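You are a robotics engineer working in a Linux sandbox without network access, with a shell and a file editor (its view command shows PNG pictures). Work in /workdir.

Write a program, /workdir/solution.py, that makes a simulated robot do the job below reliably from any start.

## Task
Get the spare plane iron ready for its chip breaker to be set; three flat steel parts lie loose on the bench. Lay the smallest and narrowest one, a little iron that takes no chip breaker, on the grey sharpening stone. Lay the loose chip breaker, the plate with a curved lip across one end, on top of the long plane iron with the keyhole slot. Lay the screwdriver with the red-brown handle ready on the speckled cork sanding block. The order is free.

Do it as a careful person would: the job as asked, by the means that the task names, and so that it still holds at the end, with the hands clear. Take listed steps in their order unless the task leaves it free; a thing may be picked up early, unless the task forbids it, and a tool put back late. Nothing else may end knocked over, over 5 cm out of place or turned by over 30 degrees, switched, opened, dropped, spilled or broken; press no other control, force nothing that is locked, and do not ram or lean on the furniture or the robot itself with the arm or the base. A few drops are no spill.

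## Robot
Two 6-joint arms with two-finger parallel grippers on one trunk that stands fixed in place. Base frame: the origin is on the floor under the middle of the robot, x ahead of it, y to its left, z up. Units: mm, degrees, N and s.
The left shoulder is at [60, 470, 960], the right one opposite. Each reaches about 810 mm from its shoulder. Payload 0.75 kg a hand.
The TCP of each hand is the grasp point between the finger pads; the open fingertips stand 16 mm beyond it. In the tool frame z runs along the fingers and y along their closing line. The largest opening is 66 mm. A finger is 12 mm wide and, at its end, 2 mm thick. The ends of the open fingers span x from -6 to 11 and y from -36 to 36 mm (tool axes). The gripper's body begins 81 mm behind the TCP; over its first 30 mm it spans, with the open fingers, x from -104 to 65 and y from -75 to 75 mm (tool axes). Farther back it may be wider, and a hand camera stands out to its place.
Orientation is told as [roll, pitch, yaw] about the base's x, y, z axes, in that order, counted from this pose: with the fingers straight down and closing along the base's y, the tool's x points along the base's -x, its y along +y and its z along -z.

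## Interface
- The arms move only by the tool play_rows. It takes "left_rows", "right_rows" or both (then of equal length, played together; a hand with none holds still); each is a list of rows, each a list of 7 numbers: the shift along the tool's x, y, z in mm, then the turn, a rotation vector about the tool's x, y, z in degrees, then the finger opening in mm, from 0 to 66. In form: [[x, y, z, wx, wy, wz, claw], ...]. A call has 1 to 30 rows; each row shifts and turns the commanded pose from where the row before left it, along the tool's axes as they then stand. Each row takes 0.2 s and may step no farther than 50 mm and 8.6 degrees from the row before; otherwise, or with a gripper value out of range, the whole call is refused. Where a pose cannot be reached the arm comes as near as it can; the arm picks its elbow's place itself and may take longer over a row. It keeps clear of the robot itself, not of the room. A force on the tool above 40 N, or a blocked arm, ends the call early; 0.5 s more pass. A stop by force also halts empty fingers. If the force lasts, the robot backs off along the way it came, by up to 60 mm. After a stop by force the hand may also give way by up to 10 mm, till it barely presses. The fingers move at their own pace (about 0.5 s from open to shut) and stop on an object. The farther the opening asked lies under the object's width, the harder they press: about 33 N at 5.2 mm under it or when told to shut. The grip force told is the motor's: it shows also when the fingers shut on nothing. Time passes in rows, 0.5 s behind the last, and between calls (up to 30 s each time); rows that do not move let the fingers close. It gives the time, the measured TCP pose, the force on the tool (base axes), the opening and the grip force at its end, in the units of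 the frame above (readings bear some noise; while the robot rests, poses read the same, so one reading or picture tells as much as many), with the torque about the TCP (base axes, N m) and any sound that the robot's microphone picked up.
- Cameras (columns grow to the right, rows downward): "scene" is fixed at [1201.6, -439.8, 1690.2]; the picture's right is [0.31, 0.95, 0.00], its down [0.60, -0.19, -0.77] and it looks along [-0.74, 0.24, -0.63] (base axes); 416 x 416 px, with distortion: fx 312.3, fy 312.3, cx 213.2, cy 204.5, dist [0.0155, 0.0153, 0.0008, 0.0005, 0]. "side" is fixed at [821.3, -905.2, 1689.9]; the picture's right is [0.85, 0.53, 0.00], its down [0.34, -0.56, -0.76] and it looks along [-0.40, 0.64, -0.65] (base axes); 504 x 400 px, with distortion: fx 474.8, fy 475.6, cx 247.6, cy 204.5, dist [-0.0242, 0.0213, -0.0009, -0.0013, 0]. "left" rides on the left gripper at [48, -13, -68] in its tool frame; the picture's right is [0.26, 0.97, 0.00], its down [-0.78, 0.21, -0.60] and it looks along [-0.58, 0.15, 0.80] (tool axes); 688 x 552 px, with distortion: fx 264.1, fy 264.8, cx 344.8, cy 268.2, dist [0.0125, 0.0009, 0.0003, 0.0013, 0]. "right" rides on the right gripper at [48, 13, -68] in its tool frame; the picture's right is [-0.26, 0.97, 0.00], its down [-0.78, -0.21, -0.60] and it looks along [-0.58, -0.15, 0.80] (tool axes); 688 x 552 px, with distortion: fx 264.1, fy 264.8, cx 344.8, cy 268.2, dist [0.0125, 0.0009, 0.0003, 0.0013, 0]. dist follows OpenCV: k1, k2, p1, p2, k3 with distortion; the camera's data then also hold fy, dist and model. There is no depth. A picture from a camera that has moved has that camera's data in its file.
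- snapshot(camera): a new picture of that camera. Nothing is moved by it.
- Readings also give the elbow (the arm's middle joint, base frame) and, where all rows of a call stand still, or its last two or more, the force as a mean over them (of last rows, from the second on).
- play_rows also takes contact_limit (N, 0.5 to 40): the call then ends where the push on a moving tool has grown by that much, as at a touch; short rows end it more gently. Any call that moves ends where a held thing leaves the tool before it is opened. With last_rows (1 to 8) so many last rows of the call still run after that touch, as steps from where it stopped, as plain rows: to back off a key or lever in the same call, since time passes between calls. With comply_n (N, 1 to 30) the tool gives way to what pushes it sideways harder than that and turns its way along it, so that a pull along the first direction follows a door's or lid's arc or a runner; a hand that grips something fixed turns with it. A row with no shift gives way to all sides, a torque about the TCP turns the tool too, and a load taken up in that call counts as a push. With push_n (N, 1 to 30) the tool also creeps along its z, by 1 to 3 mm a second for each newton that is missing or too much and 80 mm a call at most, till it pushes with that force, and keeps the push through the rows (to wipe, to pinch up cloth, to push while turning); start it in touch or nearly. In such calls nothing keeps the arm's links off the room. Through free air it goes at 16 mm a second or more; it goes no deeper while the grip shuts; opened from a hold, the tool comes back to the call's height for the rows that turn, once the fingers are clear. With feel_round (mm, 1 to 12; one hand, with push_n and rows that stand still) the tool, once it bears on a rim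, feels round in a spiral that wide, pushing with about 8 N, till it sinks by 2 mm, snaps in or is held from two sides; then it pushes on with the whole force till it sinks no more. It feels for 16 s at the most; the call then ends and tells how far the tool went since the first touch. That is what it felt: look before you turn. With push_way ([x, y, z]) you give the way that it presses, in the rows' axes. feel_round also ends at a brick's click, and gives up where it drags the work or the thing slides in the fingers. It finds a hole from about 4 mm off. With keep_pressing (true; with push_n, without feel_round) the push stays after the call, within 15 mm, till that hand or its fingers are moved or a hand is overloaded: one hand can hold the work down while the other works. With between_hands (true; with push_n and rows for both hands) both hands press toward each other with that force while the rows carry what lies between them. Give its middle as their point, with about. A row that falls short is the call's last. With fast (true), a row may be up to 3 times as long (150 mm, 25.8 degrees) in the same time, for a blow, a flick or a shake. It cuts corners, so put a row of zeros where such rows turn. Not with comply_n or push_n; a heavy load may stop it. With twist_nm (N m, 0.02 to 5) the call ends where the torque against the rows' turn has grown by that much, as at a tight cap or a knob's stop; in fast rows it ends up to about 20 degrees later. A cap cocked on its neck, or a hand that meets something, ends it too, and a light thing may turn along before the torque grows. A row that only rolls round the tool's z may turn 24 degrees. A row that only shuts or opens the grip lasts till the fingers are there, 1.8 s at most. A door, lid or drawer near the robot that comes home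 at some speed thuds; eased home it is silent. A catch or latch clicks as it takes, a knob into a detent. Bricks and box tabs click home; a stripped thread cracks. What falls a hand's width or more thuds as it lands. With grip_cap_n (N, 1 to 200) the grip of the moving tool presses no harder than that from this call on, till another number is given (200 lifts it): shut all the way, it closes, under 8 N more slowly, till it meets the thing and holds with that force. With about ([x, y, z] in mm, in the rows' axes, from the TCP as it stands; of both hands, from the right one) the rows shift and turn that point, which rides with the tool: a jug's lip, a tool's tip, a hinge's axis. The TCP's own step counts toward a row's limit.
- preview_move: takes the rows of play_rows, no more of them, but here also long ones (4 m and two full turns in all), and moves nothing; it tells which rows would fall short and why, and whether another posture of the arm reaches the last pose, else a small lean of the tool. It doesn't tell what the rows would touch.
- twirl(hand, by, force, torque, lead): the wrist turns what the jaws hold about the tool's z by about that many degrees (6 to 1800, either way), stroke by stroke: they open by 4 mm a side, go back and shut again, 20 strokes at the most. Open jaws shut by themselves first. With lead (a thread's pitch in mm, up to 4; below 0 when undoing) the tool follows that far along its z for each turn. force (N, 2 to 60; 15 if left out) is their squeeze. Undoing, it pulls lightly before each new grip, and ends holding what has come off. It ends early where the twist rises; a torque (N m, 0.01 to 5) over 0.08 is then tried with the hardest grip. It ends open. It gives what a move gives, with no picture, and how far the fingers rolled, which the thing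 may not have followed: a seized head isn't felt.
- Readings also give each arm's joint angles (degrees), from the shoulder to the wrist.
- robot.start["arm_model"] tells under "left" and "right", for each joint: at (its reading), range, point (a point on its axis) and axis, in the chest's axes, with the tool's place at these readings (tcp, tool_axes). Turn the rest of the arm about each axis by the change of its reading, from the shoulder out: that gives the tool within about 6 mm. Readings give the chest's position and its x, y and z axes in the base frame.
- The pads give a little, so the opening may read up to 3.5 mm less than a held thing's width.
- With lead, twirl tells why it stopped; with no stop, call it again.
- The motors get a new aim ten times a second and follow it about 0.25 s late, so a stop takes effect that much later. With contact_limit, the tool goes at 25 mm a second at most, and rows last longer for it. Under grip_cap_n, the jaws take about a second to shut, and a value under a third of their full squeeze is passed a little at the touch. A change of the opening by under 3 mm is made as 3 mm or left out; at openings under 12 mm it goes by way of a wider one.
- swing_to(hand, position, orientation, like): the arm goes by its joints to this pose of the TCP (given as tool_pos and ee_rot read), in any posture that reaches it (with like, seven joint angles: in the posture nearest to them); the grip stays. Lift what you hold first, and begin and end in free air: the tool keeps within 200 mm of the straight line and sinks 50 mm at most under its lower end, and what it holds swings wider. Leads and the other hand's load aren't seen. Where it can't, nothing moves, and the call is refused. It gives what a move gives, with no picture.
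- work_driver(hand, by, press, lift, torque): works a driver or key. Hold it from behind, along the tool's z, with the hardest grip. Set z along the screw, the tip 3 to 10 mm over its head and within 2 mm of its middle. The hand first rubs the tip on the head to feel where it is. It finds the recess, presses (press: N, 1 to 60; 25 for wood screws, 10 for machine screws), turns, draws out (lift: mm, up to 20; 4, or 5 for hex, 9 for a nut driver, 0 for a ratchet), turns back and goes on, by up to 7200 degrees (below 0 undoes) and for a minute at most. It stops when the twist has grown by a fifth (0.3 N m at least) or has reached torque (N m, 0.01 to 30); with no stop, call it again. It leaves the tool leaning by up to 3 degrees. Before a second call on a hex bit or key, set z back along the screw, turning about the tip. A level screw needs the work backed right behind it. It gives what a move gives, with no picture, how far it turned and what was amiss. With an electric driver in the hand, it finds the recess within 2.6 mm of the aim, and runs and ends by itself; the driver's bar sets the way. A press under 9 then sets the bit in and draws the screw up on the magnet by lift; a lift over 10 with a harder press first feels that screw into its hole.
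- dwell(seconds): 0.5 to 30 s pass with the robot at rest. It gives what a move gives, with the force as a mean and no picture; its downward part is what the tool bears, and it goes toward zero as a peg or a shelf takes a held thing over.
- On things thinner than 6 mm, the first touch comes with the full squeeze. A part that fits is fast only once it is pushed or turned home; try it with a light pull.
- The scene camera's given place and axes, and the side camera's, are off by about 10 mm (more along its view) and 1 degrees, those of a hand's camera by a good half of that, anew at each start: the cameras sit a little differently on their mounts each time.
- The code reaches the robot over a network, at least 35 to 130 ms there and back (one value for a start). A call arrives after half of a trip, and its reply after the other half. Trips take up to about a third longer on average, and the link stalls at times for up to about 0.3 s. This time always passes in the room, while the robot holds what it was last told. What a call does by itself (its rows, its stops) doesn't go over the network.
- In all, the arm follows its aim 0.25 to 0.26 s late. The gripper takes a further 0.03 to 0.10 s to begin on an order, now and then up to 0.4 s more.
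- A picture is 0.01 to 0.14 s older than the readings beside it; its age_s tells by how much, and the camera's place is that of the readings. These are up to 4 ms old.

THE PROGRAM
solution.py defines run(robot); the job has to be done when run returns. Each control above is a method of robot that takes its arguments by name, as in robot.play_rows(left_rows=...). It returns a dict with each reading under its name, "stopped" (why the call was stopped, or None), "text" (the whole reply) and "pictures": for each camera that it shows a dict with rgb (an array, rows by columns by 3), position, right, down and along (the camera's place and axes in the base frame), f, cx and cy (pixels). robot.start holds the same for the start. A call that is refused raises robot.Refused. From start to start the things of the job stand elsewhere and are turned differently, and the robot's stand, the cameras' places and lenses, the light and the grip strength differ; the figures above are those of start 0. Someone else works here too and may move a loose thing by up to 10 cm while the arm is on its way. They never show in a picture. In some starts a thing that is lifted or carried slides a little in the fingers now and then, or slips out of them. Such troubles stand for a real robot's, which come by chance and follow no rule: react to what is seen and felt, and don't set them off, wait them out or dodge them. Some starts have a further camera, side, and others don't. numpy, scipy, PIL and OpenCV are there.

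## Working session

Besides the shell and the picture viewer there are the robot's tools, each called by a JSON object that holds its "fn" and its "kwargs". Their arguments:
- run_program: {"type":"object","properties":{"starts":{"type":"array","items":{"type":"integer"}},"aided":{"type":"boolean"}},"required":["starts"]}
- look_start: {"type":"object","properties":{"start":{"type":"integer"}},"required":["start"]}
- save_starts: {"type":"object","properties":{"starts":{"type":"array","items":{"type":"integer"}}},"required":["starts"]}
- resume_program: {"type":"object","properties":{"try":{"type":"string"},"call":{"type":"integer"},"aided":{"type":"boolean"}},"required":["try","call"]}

Start 0 reads:
time: 0.0
left_tool_pos: [327.7, 135.3, 1057.2]
left_ee_rot: [0.5, 0.4, -0.1]
left_ft_force: [0.2, 0.0, 0.6]
left_ft_torque: [0.02, 0.05, 0.0]
left_gripper_width: 66.1
left_gripper_force: 0.1
left_joint angles: [51.3, 14.2, 0.0, 71.7, 0.0, 94.6, 51.2]
left_elbow: [142.2, 366.9, 1236.1]
right_tool_pos: [334.2, -709.1, 1042.8]
right_ee_rot: [1.3, 1.7, 0.0]
right_ft_force: [0.0, -0.1, 0.2]
right_ft_torque: [0.0, 0.0, -0.01]
right_gripper_width: 66.1
right_gripper_force: 0.2
right_joint angles: [-41.0, 2.3, 0.0, 90.6, -0.2, 89.2, -41.0]
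right_elbow: [114.0, -516.9, 1257.0]
chest position: [0.0, 0.1, 959.9]
chest axes: [[1.0, 0.0, 0.0], [0.0, 1.0, 0.0], [0.0, 0.0, 1.0]]
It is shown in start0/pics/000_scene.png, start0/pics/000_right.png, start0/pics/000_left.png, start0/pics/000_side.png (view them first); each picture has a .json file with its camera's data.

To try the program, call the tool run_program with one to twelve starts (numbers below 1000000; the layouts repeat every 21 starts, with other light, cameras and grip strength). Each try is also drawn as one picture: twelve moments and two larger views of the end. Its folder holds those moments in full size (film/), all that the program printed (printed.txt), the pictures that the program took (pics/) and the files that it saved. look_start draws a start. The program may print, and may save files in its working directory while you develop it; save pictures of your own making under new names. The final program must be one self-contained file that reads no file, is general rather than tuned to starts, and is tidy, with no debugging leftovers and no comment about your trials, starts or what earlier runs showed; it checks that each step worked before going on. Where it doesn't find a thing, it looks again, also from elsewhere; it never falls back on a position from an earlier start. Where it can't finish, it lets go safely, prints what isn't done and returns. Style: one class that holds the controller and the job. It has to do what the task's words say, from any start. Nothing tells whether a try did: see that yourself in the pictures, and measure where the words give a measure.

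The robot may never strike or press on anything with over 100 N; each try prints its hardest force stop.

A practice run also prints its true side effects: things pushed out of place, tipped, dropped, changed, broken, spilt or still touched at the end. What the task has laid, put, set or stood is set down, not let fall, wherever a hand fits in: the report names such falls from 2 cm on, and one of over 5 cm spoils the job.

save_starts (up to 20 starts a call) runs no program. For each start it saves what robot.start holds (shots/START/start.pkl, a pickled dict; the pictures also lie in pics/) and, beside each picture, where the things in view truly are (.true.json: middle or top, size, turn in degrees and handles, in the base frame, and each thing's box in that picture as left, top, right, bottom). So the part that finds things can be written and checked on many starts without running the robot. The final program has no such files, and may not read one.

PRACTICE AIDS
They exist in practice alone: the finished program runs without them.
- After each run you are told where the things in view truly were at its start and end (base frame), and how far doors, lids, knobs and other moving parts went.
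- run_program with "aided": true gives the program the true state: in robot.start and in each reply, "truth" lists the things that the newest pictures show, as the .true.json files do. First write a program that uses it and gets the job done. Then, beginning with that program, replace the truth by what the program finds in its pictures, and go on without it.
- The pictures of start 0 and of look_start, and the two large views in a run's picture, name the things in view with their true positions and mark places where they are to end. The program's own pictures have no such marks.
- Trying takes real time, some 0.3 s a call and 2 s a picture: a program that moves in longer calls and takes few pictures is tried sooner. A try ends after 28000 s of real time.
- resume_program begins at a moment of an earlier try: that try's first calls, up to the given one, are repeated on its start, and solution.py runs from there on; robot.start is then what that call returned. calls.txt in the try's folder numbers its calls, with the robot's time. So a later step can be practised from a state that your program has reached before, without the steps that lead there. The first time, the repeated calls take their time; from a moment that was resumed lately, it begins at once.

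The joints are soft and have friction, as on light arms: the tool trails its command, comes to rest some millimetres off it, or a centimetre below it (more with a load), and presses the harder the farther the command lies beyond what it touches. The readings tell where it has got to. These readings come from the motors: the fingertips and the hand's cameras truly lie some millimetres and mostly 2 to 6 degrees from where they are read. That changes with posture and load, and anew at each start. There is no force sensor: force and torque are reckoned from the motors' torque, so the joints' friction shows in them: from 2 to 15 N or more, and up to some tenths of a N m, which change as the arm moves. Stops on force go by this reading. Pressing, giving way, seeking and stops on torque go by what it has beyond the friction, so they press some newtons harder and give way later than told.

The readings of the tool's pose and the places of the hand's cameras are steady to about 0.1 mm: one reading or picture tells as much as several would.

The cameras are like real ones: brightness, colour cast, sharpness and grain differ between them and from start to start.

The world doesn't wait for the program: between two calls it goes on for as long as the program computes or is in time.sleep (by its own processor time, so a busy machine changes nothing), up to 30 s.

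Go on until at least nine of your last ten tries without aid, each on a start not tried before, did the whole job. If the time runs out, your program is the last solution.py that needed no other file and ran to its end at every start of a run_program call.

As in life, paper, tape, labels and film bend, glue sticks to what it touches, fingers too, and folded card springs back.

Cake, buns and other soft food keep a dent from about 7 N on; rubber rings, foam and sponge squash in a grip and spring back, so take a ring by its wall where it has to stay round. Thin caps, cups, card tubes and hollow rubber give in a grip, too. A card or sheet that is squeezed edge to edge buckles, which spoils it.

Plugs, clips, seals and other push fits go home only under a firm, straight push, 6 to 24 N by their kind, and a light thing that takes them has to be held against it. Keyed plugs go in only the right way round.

```bash
cd /workdir; ls -laR . | head -60; cat start0/pics/*.json; nproc; python3 --version; pip list 2>/dev/null | head -50
```

```text
.:
total 16
drwxr-xr-x  4 agent agent 4096 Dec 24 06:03 .
drwxr-xr-x 22 root  root  4096 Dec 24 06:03 ..
drwxr-xr-x  2 agent agent 4096 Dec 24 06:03 pics
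drwxr-xr-x  3 agent agent 4096 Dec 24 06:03 start0

./pics:
total 8
drwxr-xr-x 2 agent agent 4096 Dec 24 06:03 .
drwxr-xr-x 4 agent agent 4096 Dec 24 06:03 ..

./start0:
total 12
drwxr-xr-x 3 agent agent 4096 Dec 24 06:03 .
drwxr-xr-x 4 agent agent 4096 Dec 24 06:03 ..
drwxr-xr-x 2 agent agent 4096 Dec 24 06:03 pics

./start0/pics:
total 1536
drwxr-xr-x 2 agent agent   4096 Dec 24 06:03 .
drwxr-xr-x 3 agent agent   4096 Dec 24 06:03 ..
-rw-r--r-- 1 agent agent    273 Jan  1  1970 000_left.json
-rw-r--r-- 1 agent agent 430537 Jan  1  1970 000_left.png
-rw-r--r-- 1 agent agent    273 Jan  1  1970 000_right.json
-rw-r--r-- 1 agent agent 521178 Jan  1  1970 000_right.png
-rw-r--r-- 1 agent agent    274 Jan  1  1970 000_scene.json
-rw-r--r-- 1 agent agent 295551 Jan  1  1970 000_scene.png
-rw-r--r-- 1 agent agent    276 Jan  1  1970 000_side.json
-rw-r--r-- 1 agent agent 290116 Jan  1  1970 000_side.png
{"position": [281.1, 121.4, 1125.9], "right": [-0.2529, 0.9675, 0.0108], "down": [0.7807, 0.1975, 0.5928], "along": [0.5713, 0.1583, -0.8053], "f": 264.1, "cx": 344.8, "cy": 268.2, "fy": 264.8, "dist": [0.0125, 0.0009, 0.0003, 0.0013, 0], "model": "radial", "age_s": 0.073}{"position": [288.5, -698.0, 1112.0], "right": [0.2582, 0.966, 0.0146], "down": [0.7929, -0.2206, 0.5681], "along": [0.552, -0.1351, -0.8229], "f": 264.1, "cx": 344.8, "cy": 268.2, "fy": 264.8, "dist": [0.0125, 0.0009, 0.0003, 0.0013, 0], "model": "radial", "age_s": 0.104}{"position": [1201.6, -439.8, 1690.2], "right": [0.3072, 0.9516, 0.0], "down": [0.6027, -0.1945, -0.7739], "along": [-0.7365, 0.2378, -0.6333], "f": 312.3, "cx": 213.2, "cy": 204.5, "fy": 312.3, "dist": [0.0155, 0.0153, 0.0008, 0.0005, 0], "model": "radial", "age_s": 0.087}{"position": [821.3, -905.2, 1689.9], "right": [0.8497, 0.5273, 0.0],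 "down": [0.3449, -0.5557, -0.7564], "along": [-0.3989, 0.6427, -0.6541], "f": 474.8, "cx": 247.6, "cy": 204.5, "fy": 475.6, "dist": [-0.0242, 0.0213, -0.0009, -0.0013, 0], "model": "radial", "age_s": 0.078}2
Python 3.13.15
```

View /workdir/start0/pics/000_scene.png

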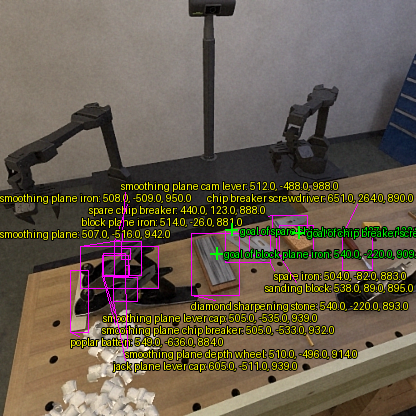

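View /workdir/start0/pics/000_right.png

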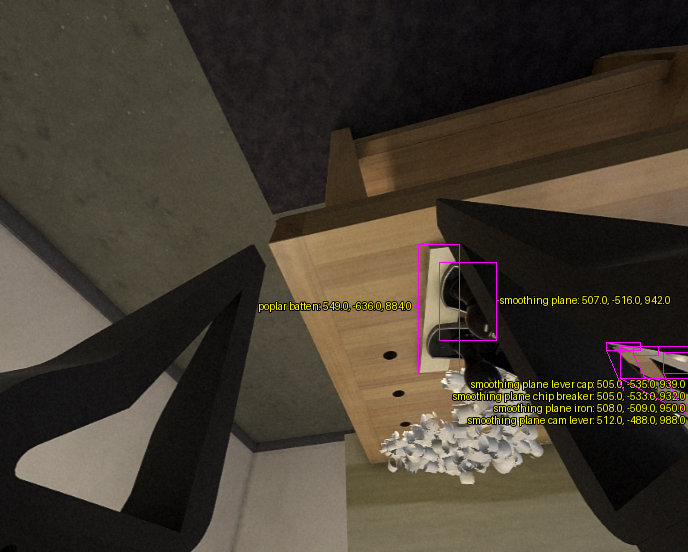

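View /workdir/start0/pics/000_left.png

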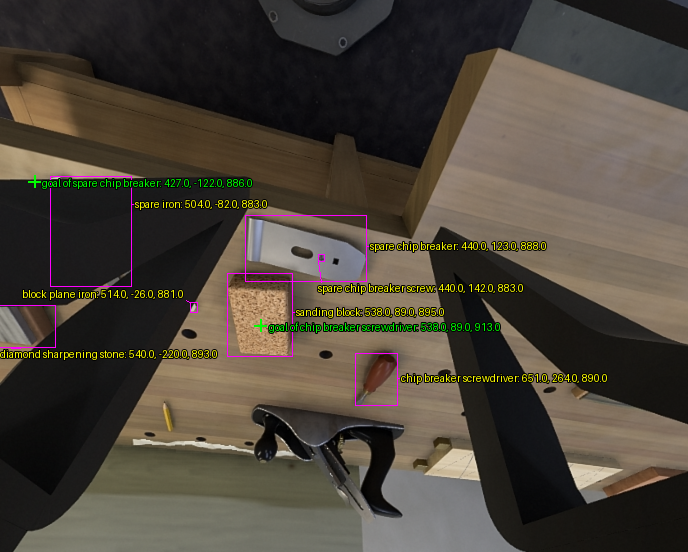

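View /workdir/start0/pics/000_side.png

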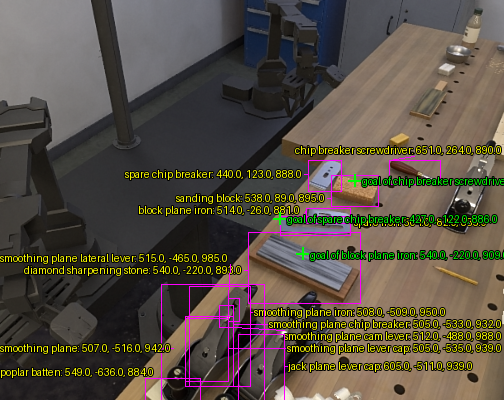

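{"fn": "save_starts", "kwargs": {"starts": [0,1,2,3,4,5,6,7,8,9,10,11,12,13,14,15,16,17,18,19]}}

```text
shots/0: start.pkl, pics/000_scene.true.json, pics/000_right.true.json, pics/000_left.true.json, pics/000_side.true.json
shots/1: start.pkl, pics/000_scene.true.json, pics/000_right.true.json, pics/000_left.true.json, pics/000_side.true.json
shots/2: start.pkl, pics/000_scene.true.json, pics/000_right.true.json, pics/000_left.true.json, pics/000_side.true.json
shots/3: start.pkl, pics/000_scene.true.json, pics/000_right.true.json, pics/000_left.true.json, pics/000_side.true.json
shots/4: start.pkl, pics/000_scene.true.json, pics/000_right.true.json, pics/000_left.true.json, pics/000_side.true.json
shots/5: start.pkl, pics/000_scene.true.json, pics/000_right.true.json, pics/000_left.true.json, pics/000_side.true.json
shots/6: start.pkl, pics/000_scene.true.json, pics/000_right.true.json, pics/000_left.true.json, pics/000_side.true.json
shots/7: start.pkl, pics/000_scene.true.json, pics/000_right.true.json, pics/000_left.true.json, pics/000_side.true.json
shots/8: start.pkl, pics/000_scene.true.json, pics/000_right.true.json, pics/000_left.true.json, pics/000_side.true.json
shots/9: start.pkl, pics/000_scene.true.json, pics/000_right.true.json, pics/000_left.true.json, pics/000_side.true.json
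shots/10: start.pkl, pics/000_scene.true.json, pics/000_right.true.json, pics/000_left.true.json, pics/000_side.true.json
shots/11: start.pkl, pics/000_scene.true.json, pics/000_right.true.json, pics/000_left.true.json, pics/000_side.true.json
shots/12: start.pkl, pics/000_scene.true.json, pics/000_right.true.json, pics/000_left.true.json, pics/000_side.true.json
shots/13: start.pkl, pics/000_scene.true.json, pics/000_right.true.json, pics/000_left.true.json, pics/000_side.true.json
shots/14: start.pkl, pics/000_scene.true.json, pics/000_right.true.json, pics/000_left.true.json, pics/000_side.true.json
shots/15: start.pkl, pics/000_scene.true.json, pics/000_right.true.json, pics/000_left.true.json, pics/000_side.true.json
shots/16: start.pkl, pics/000_scene.true.json, pics/000_right.true.json, pics/000_left.true.json, pics/000_side.true.json
shots/17: start.pkl, pics/000_scene.true.json, pics/000_right.true.json, pics/000_left.true.json, pics/000_side.true.json
shots/18: start.pkl, pics/000_scene.true.json, pics/000_right.true.json, pics/000_left.true.json, pics/000_side.true.json
shots/19: start.pkl, pics/000_scene.true.json, pics/000_right.true.json, pics/000_left.true.json, pics/000_side.true.json
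```

```bash
cd /workdir; ls -R shots | head -40; python3 -c "
import numpy, scipy, cv2, PIL; print(numpy.__version__, scipy.__version__, cv2.__version__, PIL.__version__)"; free -g; python3 -c "import torch" ; python3 -c "import sklearn"; python3 -c "import matplotlib"; which gcc g++ cc
```

```text
shots:
0
1
10
11
12
13
14
15
16
17
18
19
2
3
4
5
6
7
8
9

shots/0:
pics
start.pkl

shots/0/pics:
000_left.json
000_left.png
000_left.true.json
000_right.json
000_right.png
000_right.true.json
000_scene.json
000_scene.png
000_scene.true.json
000_side.json
000_side.png
000_side.true.json

2.3.5 1.16.1 4.12.0 12.3.0
               total        used        free      shared  buff/cache   available
Mem:               3           0           3           0           0           3
Swap:              0           0           0Traceback (most recent call last):
  File "<string>", line 1, in <module>
    import torch
ModuleNotFoundError: No module named 'torch'
Traceback (most recent call last):
  File "<string>", line 1, in <module>
    import sklearn
ModuleNotFoundError: No module named 'sklearn'
Traceback (most recent call last):
  File "<string>", line 1, in <module>
    import matplotlib
ModuleNotFoundError: No module named 'matplotlib'
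which: no gcc in (/usr/local/sbin:/usr/local/bin:/usr/sbin:/usr/bin:/sbin:/bin)
which: no g++ in (/usr/local/sbin:/usr/local/bin:/usr/sbin:/usr/bin:/sbin:/bin)
which: no cc in (/usr/local/sbin:/usr/local/bin:/usr/sbin:/usr/bin:/sbin:/bin)
```

```bash
cd /workdir; for c in scene left side; do echo; echo == $c; cat shots/0/pics/000_$c.true.json; done; python3 - <<'E'
import pickle
s=pickle.load(open('shots/0/start.pkl','rb'))
for k,v in s.items():
    if k=='pictures':
        for c,p in v.items():
            print(c,{a:(b.shape if a=='rgb' else b) for a,b in p.items()})
    else: print(k,repr(v))
E
```

```text
== scene
{"time_s": 0.0, "things": [{"name": "block plane iron", "centre": [514.0, -26.0, 881.0], "size": [35.0, 110.0, 3.0], "yaw": -71.0, "tilt": 0, "foot_top_z": [880.0, 883.0], "box": [249, 235, 276, 255]}, {"name": "diamond sharpening stone", "centre": [540.0, -220.0, 893.0], "size": [92.0, 235.0, 26.0], "yaw": 90.0, "tilt": 0, "foot_top_z": [880.0, 906.0], "box": [191, 233, 239, 295]}, {"name": "spare chip breaker", "centre": [440.0, 123.0, 888.0], "size": [51.0, 128.0, 5.0], "yaw": 0.0, "tilt": 5, "foot_top_z": [880.0, 896.0], "box": [272, 215, 307, 231]}, {"name": "spare iron", "centre": [504.0, -82.0, 883.0], "size": [51.0, 173.0, 2.0], "yaw": -63.0, "tilt": 3, "foot_top_z": [880.0, 885.0], "box": [225, 230, 270, 262]}, {"name": "chip breaker screwdriver", "centre": [651.0, 264.0, 890.0], "size": [32.0, 146.0, 26.0], "yaw": 88.0, "tilt": 4, "foot_top_z": [872.0, 908.0], "box": [342, 235, 372, 270]}, {"name": "sanding block", "centre": [538.0, 89.0, 895.0], "size": [110.0, 62.0, 30.0], "yaw": -171.0, "tilt": 0, "foot_top_z": [880.0, 910.0], "box": [279, 225, 313, 255]}, {"name": "spare chip breaker screw", "centre": [440.0, 142.0, 883.0], "moves": "turns",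 "axis": [0.0, 0.09, -1.0], "pivot": [440.0, 141.0, 887.0], "now": 179.9, "shut_open": [0.0, 180.0]}, {"name": "smoothing plane lever cap", "centre": [505.0, -535.0, 939.0], "size": [50.0, 113.0, 8.0], "yaw": -8.0, "tilt": 44, "foot_top_z": [898.0, 981.0], "box": [103, 253, 125, 275]}, {"name": "smoothing plane chip breaker", "centre": [505.0, -533.0, 932.0], "size": [51.0, 128.0, 5.0], "yaw": -8.0, "tilt": 43, "foot_top_z": [887.0, 978.0], "box": [102, 255, 128, 276]}, {"name": "poplar batten", "centre": [549.0, -636.0, 884.0], "size": [212.0, 40.0, 8.0], "yaw": -7.0, "tilt": 0, "foot_top_z": [880.0, 888.0], "box": [70, 270, 88, 332]}, {"name": "smoothing plane iron", "centre": [508.0, -509.0, 950.0], "size": [51.0, 188.0, 2.0], "yaw": -8.0, "tilt": 43, "foot_top_z": [885.0, 1015.0], "box": [114, 241, 141, 275]}, {"name": "smoothing plane cam lever", "centre": [512.0, -488.0, 988.0], "handles": [[513.0, -479.0, 997.0]], "moves": "turns", "axis": [0.99, -0.14, 0.0], "pivot": [510.0, -497.0, 975.0], "now": -0.0, "shut_open": [0.0, 95.0], "box": [121, 248, 130, 259]}, {"name": "smoothing plane", "centre": [507.0, -516.0, 942.0], "size": [63.0, 238.0, 116.0], "yaw": -8.0, "tilt": 2, "foot_top_z": [880.0, 1004.0], "handles": [[519.0, -434.0, 941.0]], "box": [80, 246, 158, 288]}, {"name": "smoothing plane depth wheel", "centre": [510.0, -496.0, 914.0], "handles": [[511.0, -495.0, 914.0]], "moves": "turns", "axis": [-0.14, -0.99, 0.03], "pivot": [510.0, -497.0, 914.0], "now": 60.0, "shut_open": [-120.0, 240.0], "box": [125, 265, 129, 275]}, {"name": "smoothing plane lateral lever", "centre": [515.0, -465.0, 985.0], "handles": [[517.0, -447.0, 998.0]], "moves": "turns", "axis": [-0.1, -0.68, 0.73], "pivot": [511.0, -489.0, 967.0], "now": 0.0, "shut_open": [-24.0, 24.0]}, {"name":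 "jack plane lever cap", "centre": [605.0, -511.0, 939.0], "size": [50.0, 113.0, 8.0], "yaw": -9.0, "tilt": 44, "foot_top_z": [897.0, 982.0], "box": [113, 277, 137, 301]}]}
== left
{"time_s": 0.0, "things": [{"name": "block plane iron", "centre": [514.0, -26.0, 881.0], "size": [35.0, 110.0, 3.0], "yaw": -71.0, "tilt": 0, "foot_top_z": [880.0, 883.0], "box": [190, 302, 197, 312]}, {"name": "diamond sharpening stone", "centre": [540.0, -220.0, 893.0], "size": [92.0, 235.0, 26.0], "yaw": 90.0, "tilt": 0, "foot_top_z": [880.0, 906.0], "box": [-14, 305, 55, 347]}, {"name": "spare chip breaker", "centre": [440.0, 123.0, 888.0], "size": [51.0, 128.0, 5.0], "yaw": 0.0, "tilt": 5, "foot_top_z": [880.0, 896.0], "box": [245, 215, 366, 281]}, {"name": "spare iron", "centre": [504.0, -82.0, 883.0], "size": [51.0, 173.0, 2.0], "yaw": -63.0, "tilt": 3, "foot_top_z": [880.0, 885.0], "box": [50, 176, 131, 286]}, {"name": "chip breaker screwdriver", "centre": [651.0, 264.0, 890.0], "size": [32.0, 146.0, 26.0], "yaw": 88.0, "tilt": 4, "foot_top_z": [872.0, 908.0], "box": [355, 353, 397, 405]}, {"name": "sanding block", "centre": [538.0, 89.0, 895.0], "size": [110.0, 62.0, 30.0], "yaw": -171.0, "tilt": 0, "foot_top_z": [880.0, 910.0], "box": [227, 273, 292, 356]}, {"name": "spare chip breaker screw", "centre": [440.0, 142.0, 883.0], "moves": "turns", "axis": [0.0, 0.09, -1.0], "pivot": [440.0, 141.0, 887.0], "now": 179.9, "shut_open": [0.0, 180.0], "box": [318, 254, 324, 261]}, {"name": "smoothing plane lever cap", "centre": [505.0, -535.0, 939.0], "size": [50.0, 113.0, 8.0], "yaw": -8.0, "tilt": 44, "foot_top_z": [898.0, 981.0]}, {"name": "smoothing plane chip breaker", "centre": [505.0, -533.0, 932.0], "size": [51.0, 128.0, 5.0], "yaw": -8.0, "tilt": 43, "foot_top_z": [887.0, 978.0]}, {"name":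 "poplar batten", "centre": [549.0, -636.0, 884.0], "size": [212.0, 40.0, 8.0], "yaw": -7.0, "tilt": 0, "foot_top_z": [880.0, 888.0]}, {"name": "smoothing plane iron", "centre": [508.0, -509.0, 950.0], "size": [51.0, 188.0, 2.0], "yaw": -8.0, "tilt": 43, "foot_top_z": [885.0, 1015.0]}, {"name": "smoothing plane cam lever", "centre": [512.0, -488.0, 988.0], "handles": [[513.0, -479.0, 997.0]], "moves": "turns", "axis": [0.99, -0.14, 0.0], "pivot": [510.0, -497.0, 975.0], "now": -0.0, "shut_open": [0.0, 95.0]}, {"name": "smoothing plane", "centre": [507.0, -516.0, 942.0], "size": [63.0, 238.0, 116.0], "yaw": -8.0, "tilt": 2, "foot_top_z": [880.0, 1004.0], "handles": [[519.0, -434.0, 941.0]]}, {"name": "smoothing plane depth wheel", "centre": [510.0, -496.0, 914.0], "handles": [[511.0, -495.0, 914.0]], "moves": "turns", "axis": [-0.14, -0.99, 0.03], "pivot": [510.0, -497.0, 914.0], "now": 60.0, "shut_open": [-120.0, 240.0]}, {"name": "smoothing plane lateral lever", "centre": [515.0, -465.0, 985.0], "handles": [[517.0, -447.0, 998.0]], "moves": "turns", "axis": [-0.1, -0.68, 0.73], "pivot": [511.0, -489.0, 967.0], "now": 0.0, "shut_open": [-24.0, 24.0]}, {"name": "jack plane lever cap", "centre": [605.0, -511.0, 939.0], "size": [50.0, 113.0, 8.0], "yaw": -9.0, "tilt": 44, "foot_top_z": [897.0, 982.0]}]}
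== side
{"time_s": 0.0, "things": [{"name": "block plane iron", "centre": [514.0, -26.0, 881.0], "size": [35.0, 110.0, 3.0], "yaw": -71.0, "tilt": 0, "foot_top_z": [880.0, 883.0], "box": [306, 208, 350, 223]}, {"name": "diamond sharpening stone", "centre": [540.0, -220.0, 893.0], "size": [92.0, 235.0, 26.0], "yaw": 90.0, "tilt": 0, "foot_top_z": [880.0, 906.0], "box": [248, 232, 360, 303]}, {"name": "spare chip breaker", "centre": [440.0, 123.0, 888.0], "size": [51.0, 128.0, 5.0], "yaw": 0.0, "tilt": 5, "foot_top_z": [880.0, 896.0], "box": [308, 160, 341, 191]}, {"name": "spare iron", "centre": [504.0, -82.0, 883.0], "size": [51.0, 173.0, 2.0], "yaw": -63.0, "tilt": 3, "foot_top_z": [880.0, 885.0], "box": [280, 216, 350, 235]}, {"name": "chip breaker screwdriver", "centre": [651.0, 264.0, 890.0], "size": [32.0, 146.0, 26.0], "yaw": 88.0, "tilt": 4, "foot_top_z": [872.0, 908.0], "box": [389, 160, 440, 184]}, {"name": "sanding block", "centre": [538.0, 89.0, 895.0], "size": [110.0, 62.0, 30.0], "yaw": -171.0, "tilt": 0, "foot_top_z": [880.0, 910.0], "box": [331, 175, 378, 206]}, {"name": "spare chip breaker screw", "centre": [440.0, 142.0, 883.0], "moves": "turns", "axis": [0.0, 0.09, -1.0], "pivot": [440.0, 141.0, 887.0], "now": 179.9, "shut_open": [0.0, 180.0]}, {"name": "smoothing plane lever cap", "centre": [505.0, -535.0, 939.0], "size": [50.0, 113.0, 8.0], "yaw": -8.0, "tilt": 44, "foot_top_z": [898.0, 981.0], "box": [185, 318, 228, 381]}, {"name": "smoothing plane chip breaker", "centre": [505.0, -533.0, 932.0], "size": [51.0, 128.0, 5.0], "yaw": -8.0, "tilt": 43, "foot_top_z": [887.0, 978.0], "box": [185, 316, 233, 386]}, {"name": "poplar batten", "centre": [549.0, -636.0, 884.0], "size": [212.0, 40.0, 8.0], "yaw": -7.0, "tilt": 0, "foot_top_z": [880.0, 888.0], "box":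 [145, 378, 200, 410]}, {"name": "smoothing plane iron", "centre": [508.0, -509.0, 950.0], "size": [51.0, 188.0, 2.0], "yaw": -8.0, "tilt": 43, "foot_top_z": [885.0, 1015.0], "box": [189, 286, 250, 386]}, {"name": "smoothing plane cam lever", "centre": [512.0, -488.0, 988.0], "handles": [[513.0, -479.0, 997.0]], "moves": "turns", "axis": [0.99, -0.14, 0.0], "pivot": [510.0, -497.0, 975.0], "now": -0.0, "shut_open": [0.0, 95.0], "box": [219, 305, 233, 327]}, {"name": "smoothing plane", "centre": [507.0, -516.0, 942.0], "size": [63.0, 238.0, 116.0], "yaw": -8.0, "tilt": 2, "foot_top_z": [880.0, 1004.0], "handles": [[519.0, -434.0, 941.0]], "box": [161, 284, 264, 410]}, {"name": "smoothing plane depth wheel", "centre": [510.0, -496.0, 914.0], "handles": [[511.0, -495.0, 914.0]], "moves": "turns", "axis": [-0.14, -0.99, 0.03], "pivot": [510.0, -497.0, 914.0], "now": 60.0, "shut_open": [-120.0, 240.0]}, {"name": "smoothing plane lateral lever", "centre": [515.0, -465.0, 985.0], "handles": [[517.0, -447.0, 998.0]], "moves": "turns", "axis": [-0.1, -0.68, 0.73], "pivot": [511.0, -489.0, 967.0], "now": 0.0, "shut_open": [-24.0, 24.0], "box": [228, 298, 239, 321]}, {"name": "jack plane lever cap", "centre": [605.0, -511.0, 939.0], "size": [50.0, 113.0, 8.0], "yaw": -9.0, "tilt": 44, "foot_top_z": [897.0, 982.0], "box": [238, 334, 284, 400]}]}stopped None
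text 'time: 0.0\nleft_tool_pos: [327.7, 135.3, 1057.2]\nleft_ee_rot: [0.5, 0.4, -0.1]\nleft_ft_force: [0.2, 0.0, 0.6]\nleft_ft_torque: [0.02, 0.05, 0.0]\nleft_gripper_width: 66.1\nleft_gripper_force: 0.1\nleft_joint angles: [51.3, 14.2, 0.0, 71.7, 0.0, 94.6, 51.2]\nleft_elbow: [142.2, 366.9, 1236.1]\nright_tool_pos: [334.2, -709.1, 1042.8]\nright_ee_rot: [1.3, 1.7, 0.0]\nright_ft_force: [0.0, -0.1, 0.2]\nright_ft_torque: [0.0, 0.0, -0.01]\nright_gripper_width: 66.1\nright_gripper_force: 0.2\nright_joint angles: [-41.0, 2.3, 0.0, 90.6, -0.2, 89.2, -41.0]\nright_elbow: [114.0, -516.9, 1257.0]\nchest position: [0.0, 0.1, 959.9]\nchest axes: [[1.0, 0.0, 0.0], [0.0, 1.0, 0.0], [0.0, 0.0, 1.0]]'
time 0.0
left_tool_pos [327.7, 135.3, 1057.2]
left_ee_rot [0.5, 0.4, -0.1]
left_ft_force [0.2, 0.0, 0.6]
left_ft_torque [0.02, 0.05, 0.0]
left_gripper_width 66.1
left_gripper_force 0.1
left_joint angles [51.3, 14.2, 0.0, 71.7, 0.0, 94.6, 51.2]
left_elbow [142.2, 366.9, 1236.1]
right_tool_pos [334.2, -709.1, 1042.8]
right_ee_rot [1.3, 1.7, 0.0]
right_ft_force [0.0, -0.1, 0.2]
right_ft_torque [0.0, 0.0, -0.01]
right_gripper_width 66.1
right_gripper_force 0.2
right_joint angles [-41.0, 2.3, 0.0, 90.6, -0.2, 89.2, -41.0]
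right_elbow [114.0, -516.9, 1257.0]
chest position [0.0, 0.1, 959.9]
chest axes [[1.0, 0.0, 0.0], [0.0, 1.0, 0.0], [0.0, 0.0, 1.0]]
scene {'position': array([1201.6, -439.8, 1690.2]), 'right': array([0.3072, 0.9516, 0.    ]), 'down': array([ 0.6027, -0.1945, -0.7739]), 'along': array([-0.7365,  0.2378, -0.6333]), 'f': 312.3, 'cx': 213.2, 'cy': 204.5, 'fy': 312.3, 'dist': array([0.0155, 0.0153, 0.0008, 0.0005, 0.    ]), 'model': 'radial', 'age_s': 0.087, 'rgb': (416, 416, 3)}
right {'position': array([ 288.5, -698. , 1112. ]), 'right': array([0.2582, 0.966 , 0.0146]), 'down': array([ 0.7929, -0.2206,  0.5681]), 'along': array([ 0.552 , -0.1351, -0.8229]), 'f': 264.1, 'cx': 344.8, 'cy': 268.2, 'fy': 264.8, 'dist': array([0.0125, 0.0009, 0.0003, 0.0013, 0.    ]), 'model': 'radial', 'age_s': 0.104, 'rgb': (552, 688, 3)}
left {'position': array([ 281.1,  121.4, 1125.9]), 'right': array([-0.2529,  0.9675,  0.0108]), 'down': array([0.7807, 0.1975, 0.5928]), 'along': array([ 0.5713,  0.1583, -0.8053]), 'f': 264.1, 'cx': 344.8, 'cy': 268.2, 'fy': 264.8, 'dist': array([0.0125, 0.0009, 0.0003, 0.0013, 0.    ]), 'model': 'radial', 'age_s': 0.073, 'rgb': (552, 688, 3)}
side {'position': array([ 821.3, -905.2, 1689.9]), 'right': array([0.8497, 0.5273, 0.    ]), 'down': array([ 0.3449, -0.5557, -0.7564]), 'along': array([-0.3989,  0.6427, -0.6541]), 'f': 474.8, 'cx': 247.6, 'cy': 204.5, 'fy': 475.6, 'dist': array([-0.0242,  0.0213, -0.0009, -0.0013,  0.    ]), 'model': 'radial', 'age_s': 0.078, 'rgb': (400, 504, 3)}
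arm_model {'left': {'at': [51.35, 14.25, 0.0, 71.74, 0.03, 94.63, 51.19], 'range': [[-175.0, 175.0], [-104.0, 70.0], [0.0, 0.0], [2.0, 178.0], [-175.0, 175.0], [-105.0, 126.0], [-175.0, 175.0]], 'point': [[60.0, 470.0, -48.0], [60.0, 470.0, 0.0], [60.0, 470.0, 0.0], [142.2, 367.3, 276.1], [266.8, 211.4, 290.1], [329.1, 133.5, 297.1], [328.3, 134.4, 192.3]], 'axis': [[0.0, 0.0, -1.0], [0.781, 0.6246, 0.0], [0.0, 0.0, 0.0], [0.781, 0.6246, 0.0], [-0.623, 0.7791, -0.0699], [0.781, 0.6245, -0.0004], [0.0072, -0.0083, 0.9999]], 'slides': [False, False, False, False, False, False, False], 'tcp': [327.7, 135.2, 97.3], 'tool_axes': [[-1.0, 0.002, 0.0064], [0.0021, 1.0, 0.0083], [-0.0064, 0.0083, -0.9999]]}, 'right': {'at': [-40.99, 2.3, 0.0, 90.59, -0.16, 89.24, -40.99], 'range': [[-175.0, 175.0], [-104.0, 70.0], [0.0, 0.0], [2.0, 178.0], [-175.0, 175.0], [-105.0, 126.0], [-175.0, 175.0]], 'point': [[60.0, -470.0, -48.1], [60.0, -470.0, 0.0], [60.0, -470.0, 0.0], [114.0, -516.9, 297.4], [264.7, -647.9, 287.3], [340.1, -713.5, 282.3], [337.0, -711.1, 177.6]], 'axis': [[0.0, 0.0, 1.0], [0.656, 0.7548, 0.0], [0.0, 0.0, 0.0], [0.656, 0.7548, 0.0], [0.7538, -0.6552, -0.0504], [0.6559, 0.7549, -0.0028], [-0.03, 0.0223, -0.9993]], 'slides': [False, False, False, False, False, False, False], 'tcp': [334.2, -709.0, 82.6], 'tool_axes': [[-0.9996, 0.0005, 0.0292], [0.0012, 0.9998, 0.0222], [-0.0292, 0.0223, -0.9993]]}}
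```

{"fn": "save_starts", "kwargs": {"starts": [20,21,22,23,24,25,26,27,28,29,30,31,32,33,34,35,36,37,38,39]}}

```text
shots/20: start.pkl, pics/000_scene.true.json, pics/000_right.true.json, pics/000_left.true.json, pics/000_side.true.json
shots/21: start.pkl, pics/000_scene.true.json, pics/000_right.true.json, pics/000_left.true.json, pics/000_side.true.json
shots/22: start.pkl, pics/000_scene.true.json, pics/000_right.true.json, pics/000_left.true.json, pics/000_side.true.json
shots/23: start.pkl, pics/000_scene.true.json, pics/000_right.true.json, pics/000_left.true.json, pics/000_side.true.json
shots/24: start.pkl, pics/000_scene.true.json, pics/000_right.true.json, pics/000_left.true.json, pics/000_side.true.json
shots/25: start.pkl, pics/000_scene.true.json, pics/000_right.true.json, pics/000_left.true.json, pics/000_side.true.json
shots/26: start.pkl, pics/000_scene.true.json, pics/000_right.true.json, pics/000_left.true.json, pics/000_side.true.json
shots/27: start.pkl, pics/000_scene.true.json, pics/000_right.true.json, pics/000_left.true.json, pics/000_side.true.json
shots/28: start.pkl, pics/000_scene.true.json, pics/000_right.true.json, pics/000_left.true.json, pics/000_side.true.json
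shots/29: start.pkl, pics/000_scene.true.json, pics/000_right.true.json, pics/000_left.true.json, pics/000_side.true.json
shots/30: start.pkl, pics/000_scene.true.json, pics/000_right.true.json, pics/000_left.true.json, pics/000_side.true.json
shots/31: start.pkl, pics/000_scene.true.json, pics/000_right.true.json, pics/000_left.true.json, pics/000_side.true.json
shots/32: start.pkl, pics/000_scene.true.json, pics/000_right.true.json, pics/000_left.true.json, pics/000_side.true.json
shots/33: start.pkl, pics/000_scene.true.json, pics/000_right.true.json, pics/000_left.true.json, pics/000_side.true.json
shots/34: start.pkl, pics/000_scene.true.json, pics/000_right.true.json, pics/000_left.true.json, pics/000_side.true.json
shots/35: start.pkl, pics/000_scene.true.json, pics/000_right.true.json, pics/000_left.true.json, pics/000_side.true.json
shots/36: start.pkl, pics/000_scene.true.json, pics/000_right.true.json, pics/000_left.true.json, pics/000_side.true.json
shots/37: start.pkl, pics/000_scene.true.json, pics/000_right.true.json, pics/000_left.true.json, pics/000_side.true.json
shots/38: start.pkl, pics/000_scene.true.json, pics/000_right.true.json, pics/000_left.true.json, pics/000_side.true.json
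shots/39: start.pkl, pics/000_scene.true.json, pics/000_right.true.json, pics/000_left.true.json, pics/000_side.true.json
```

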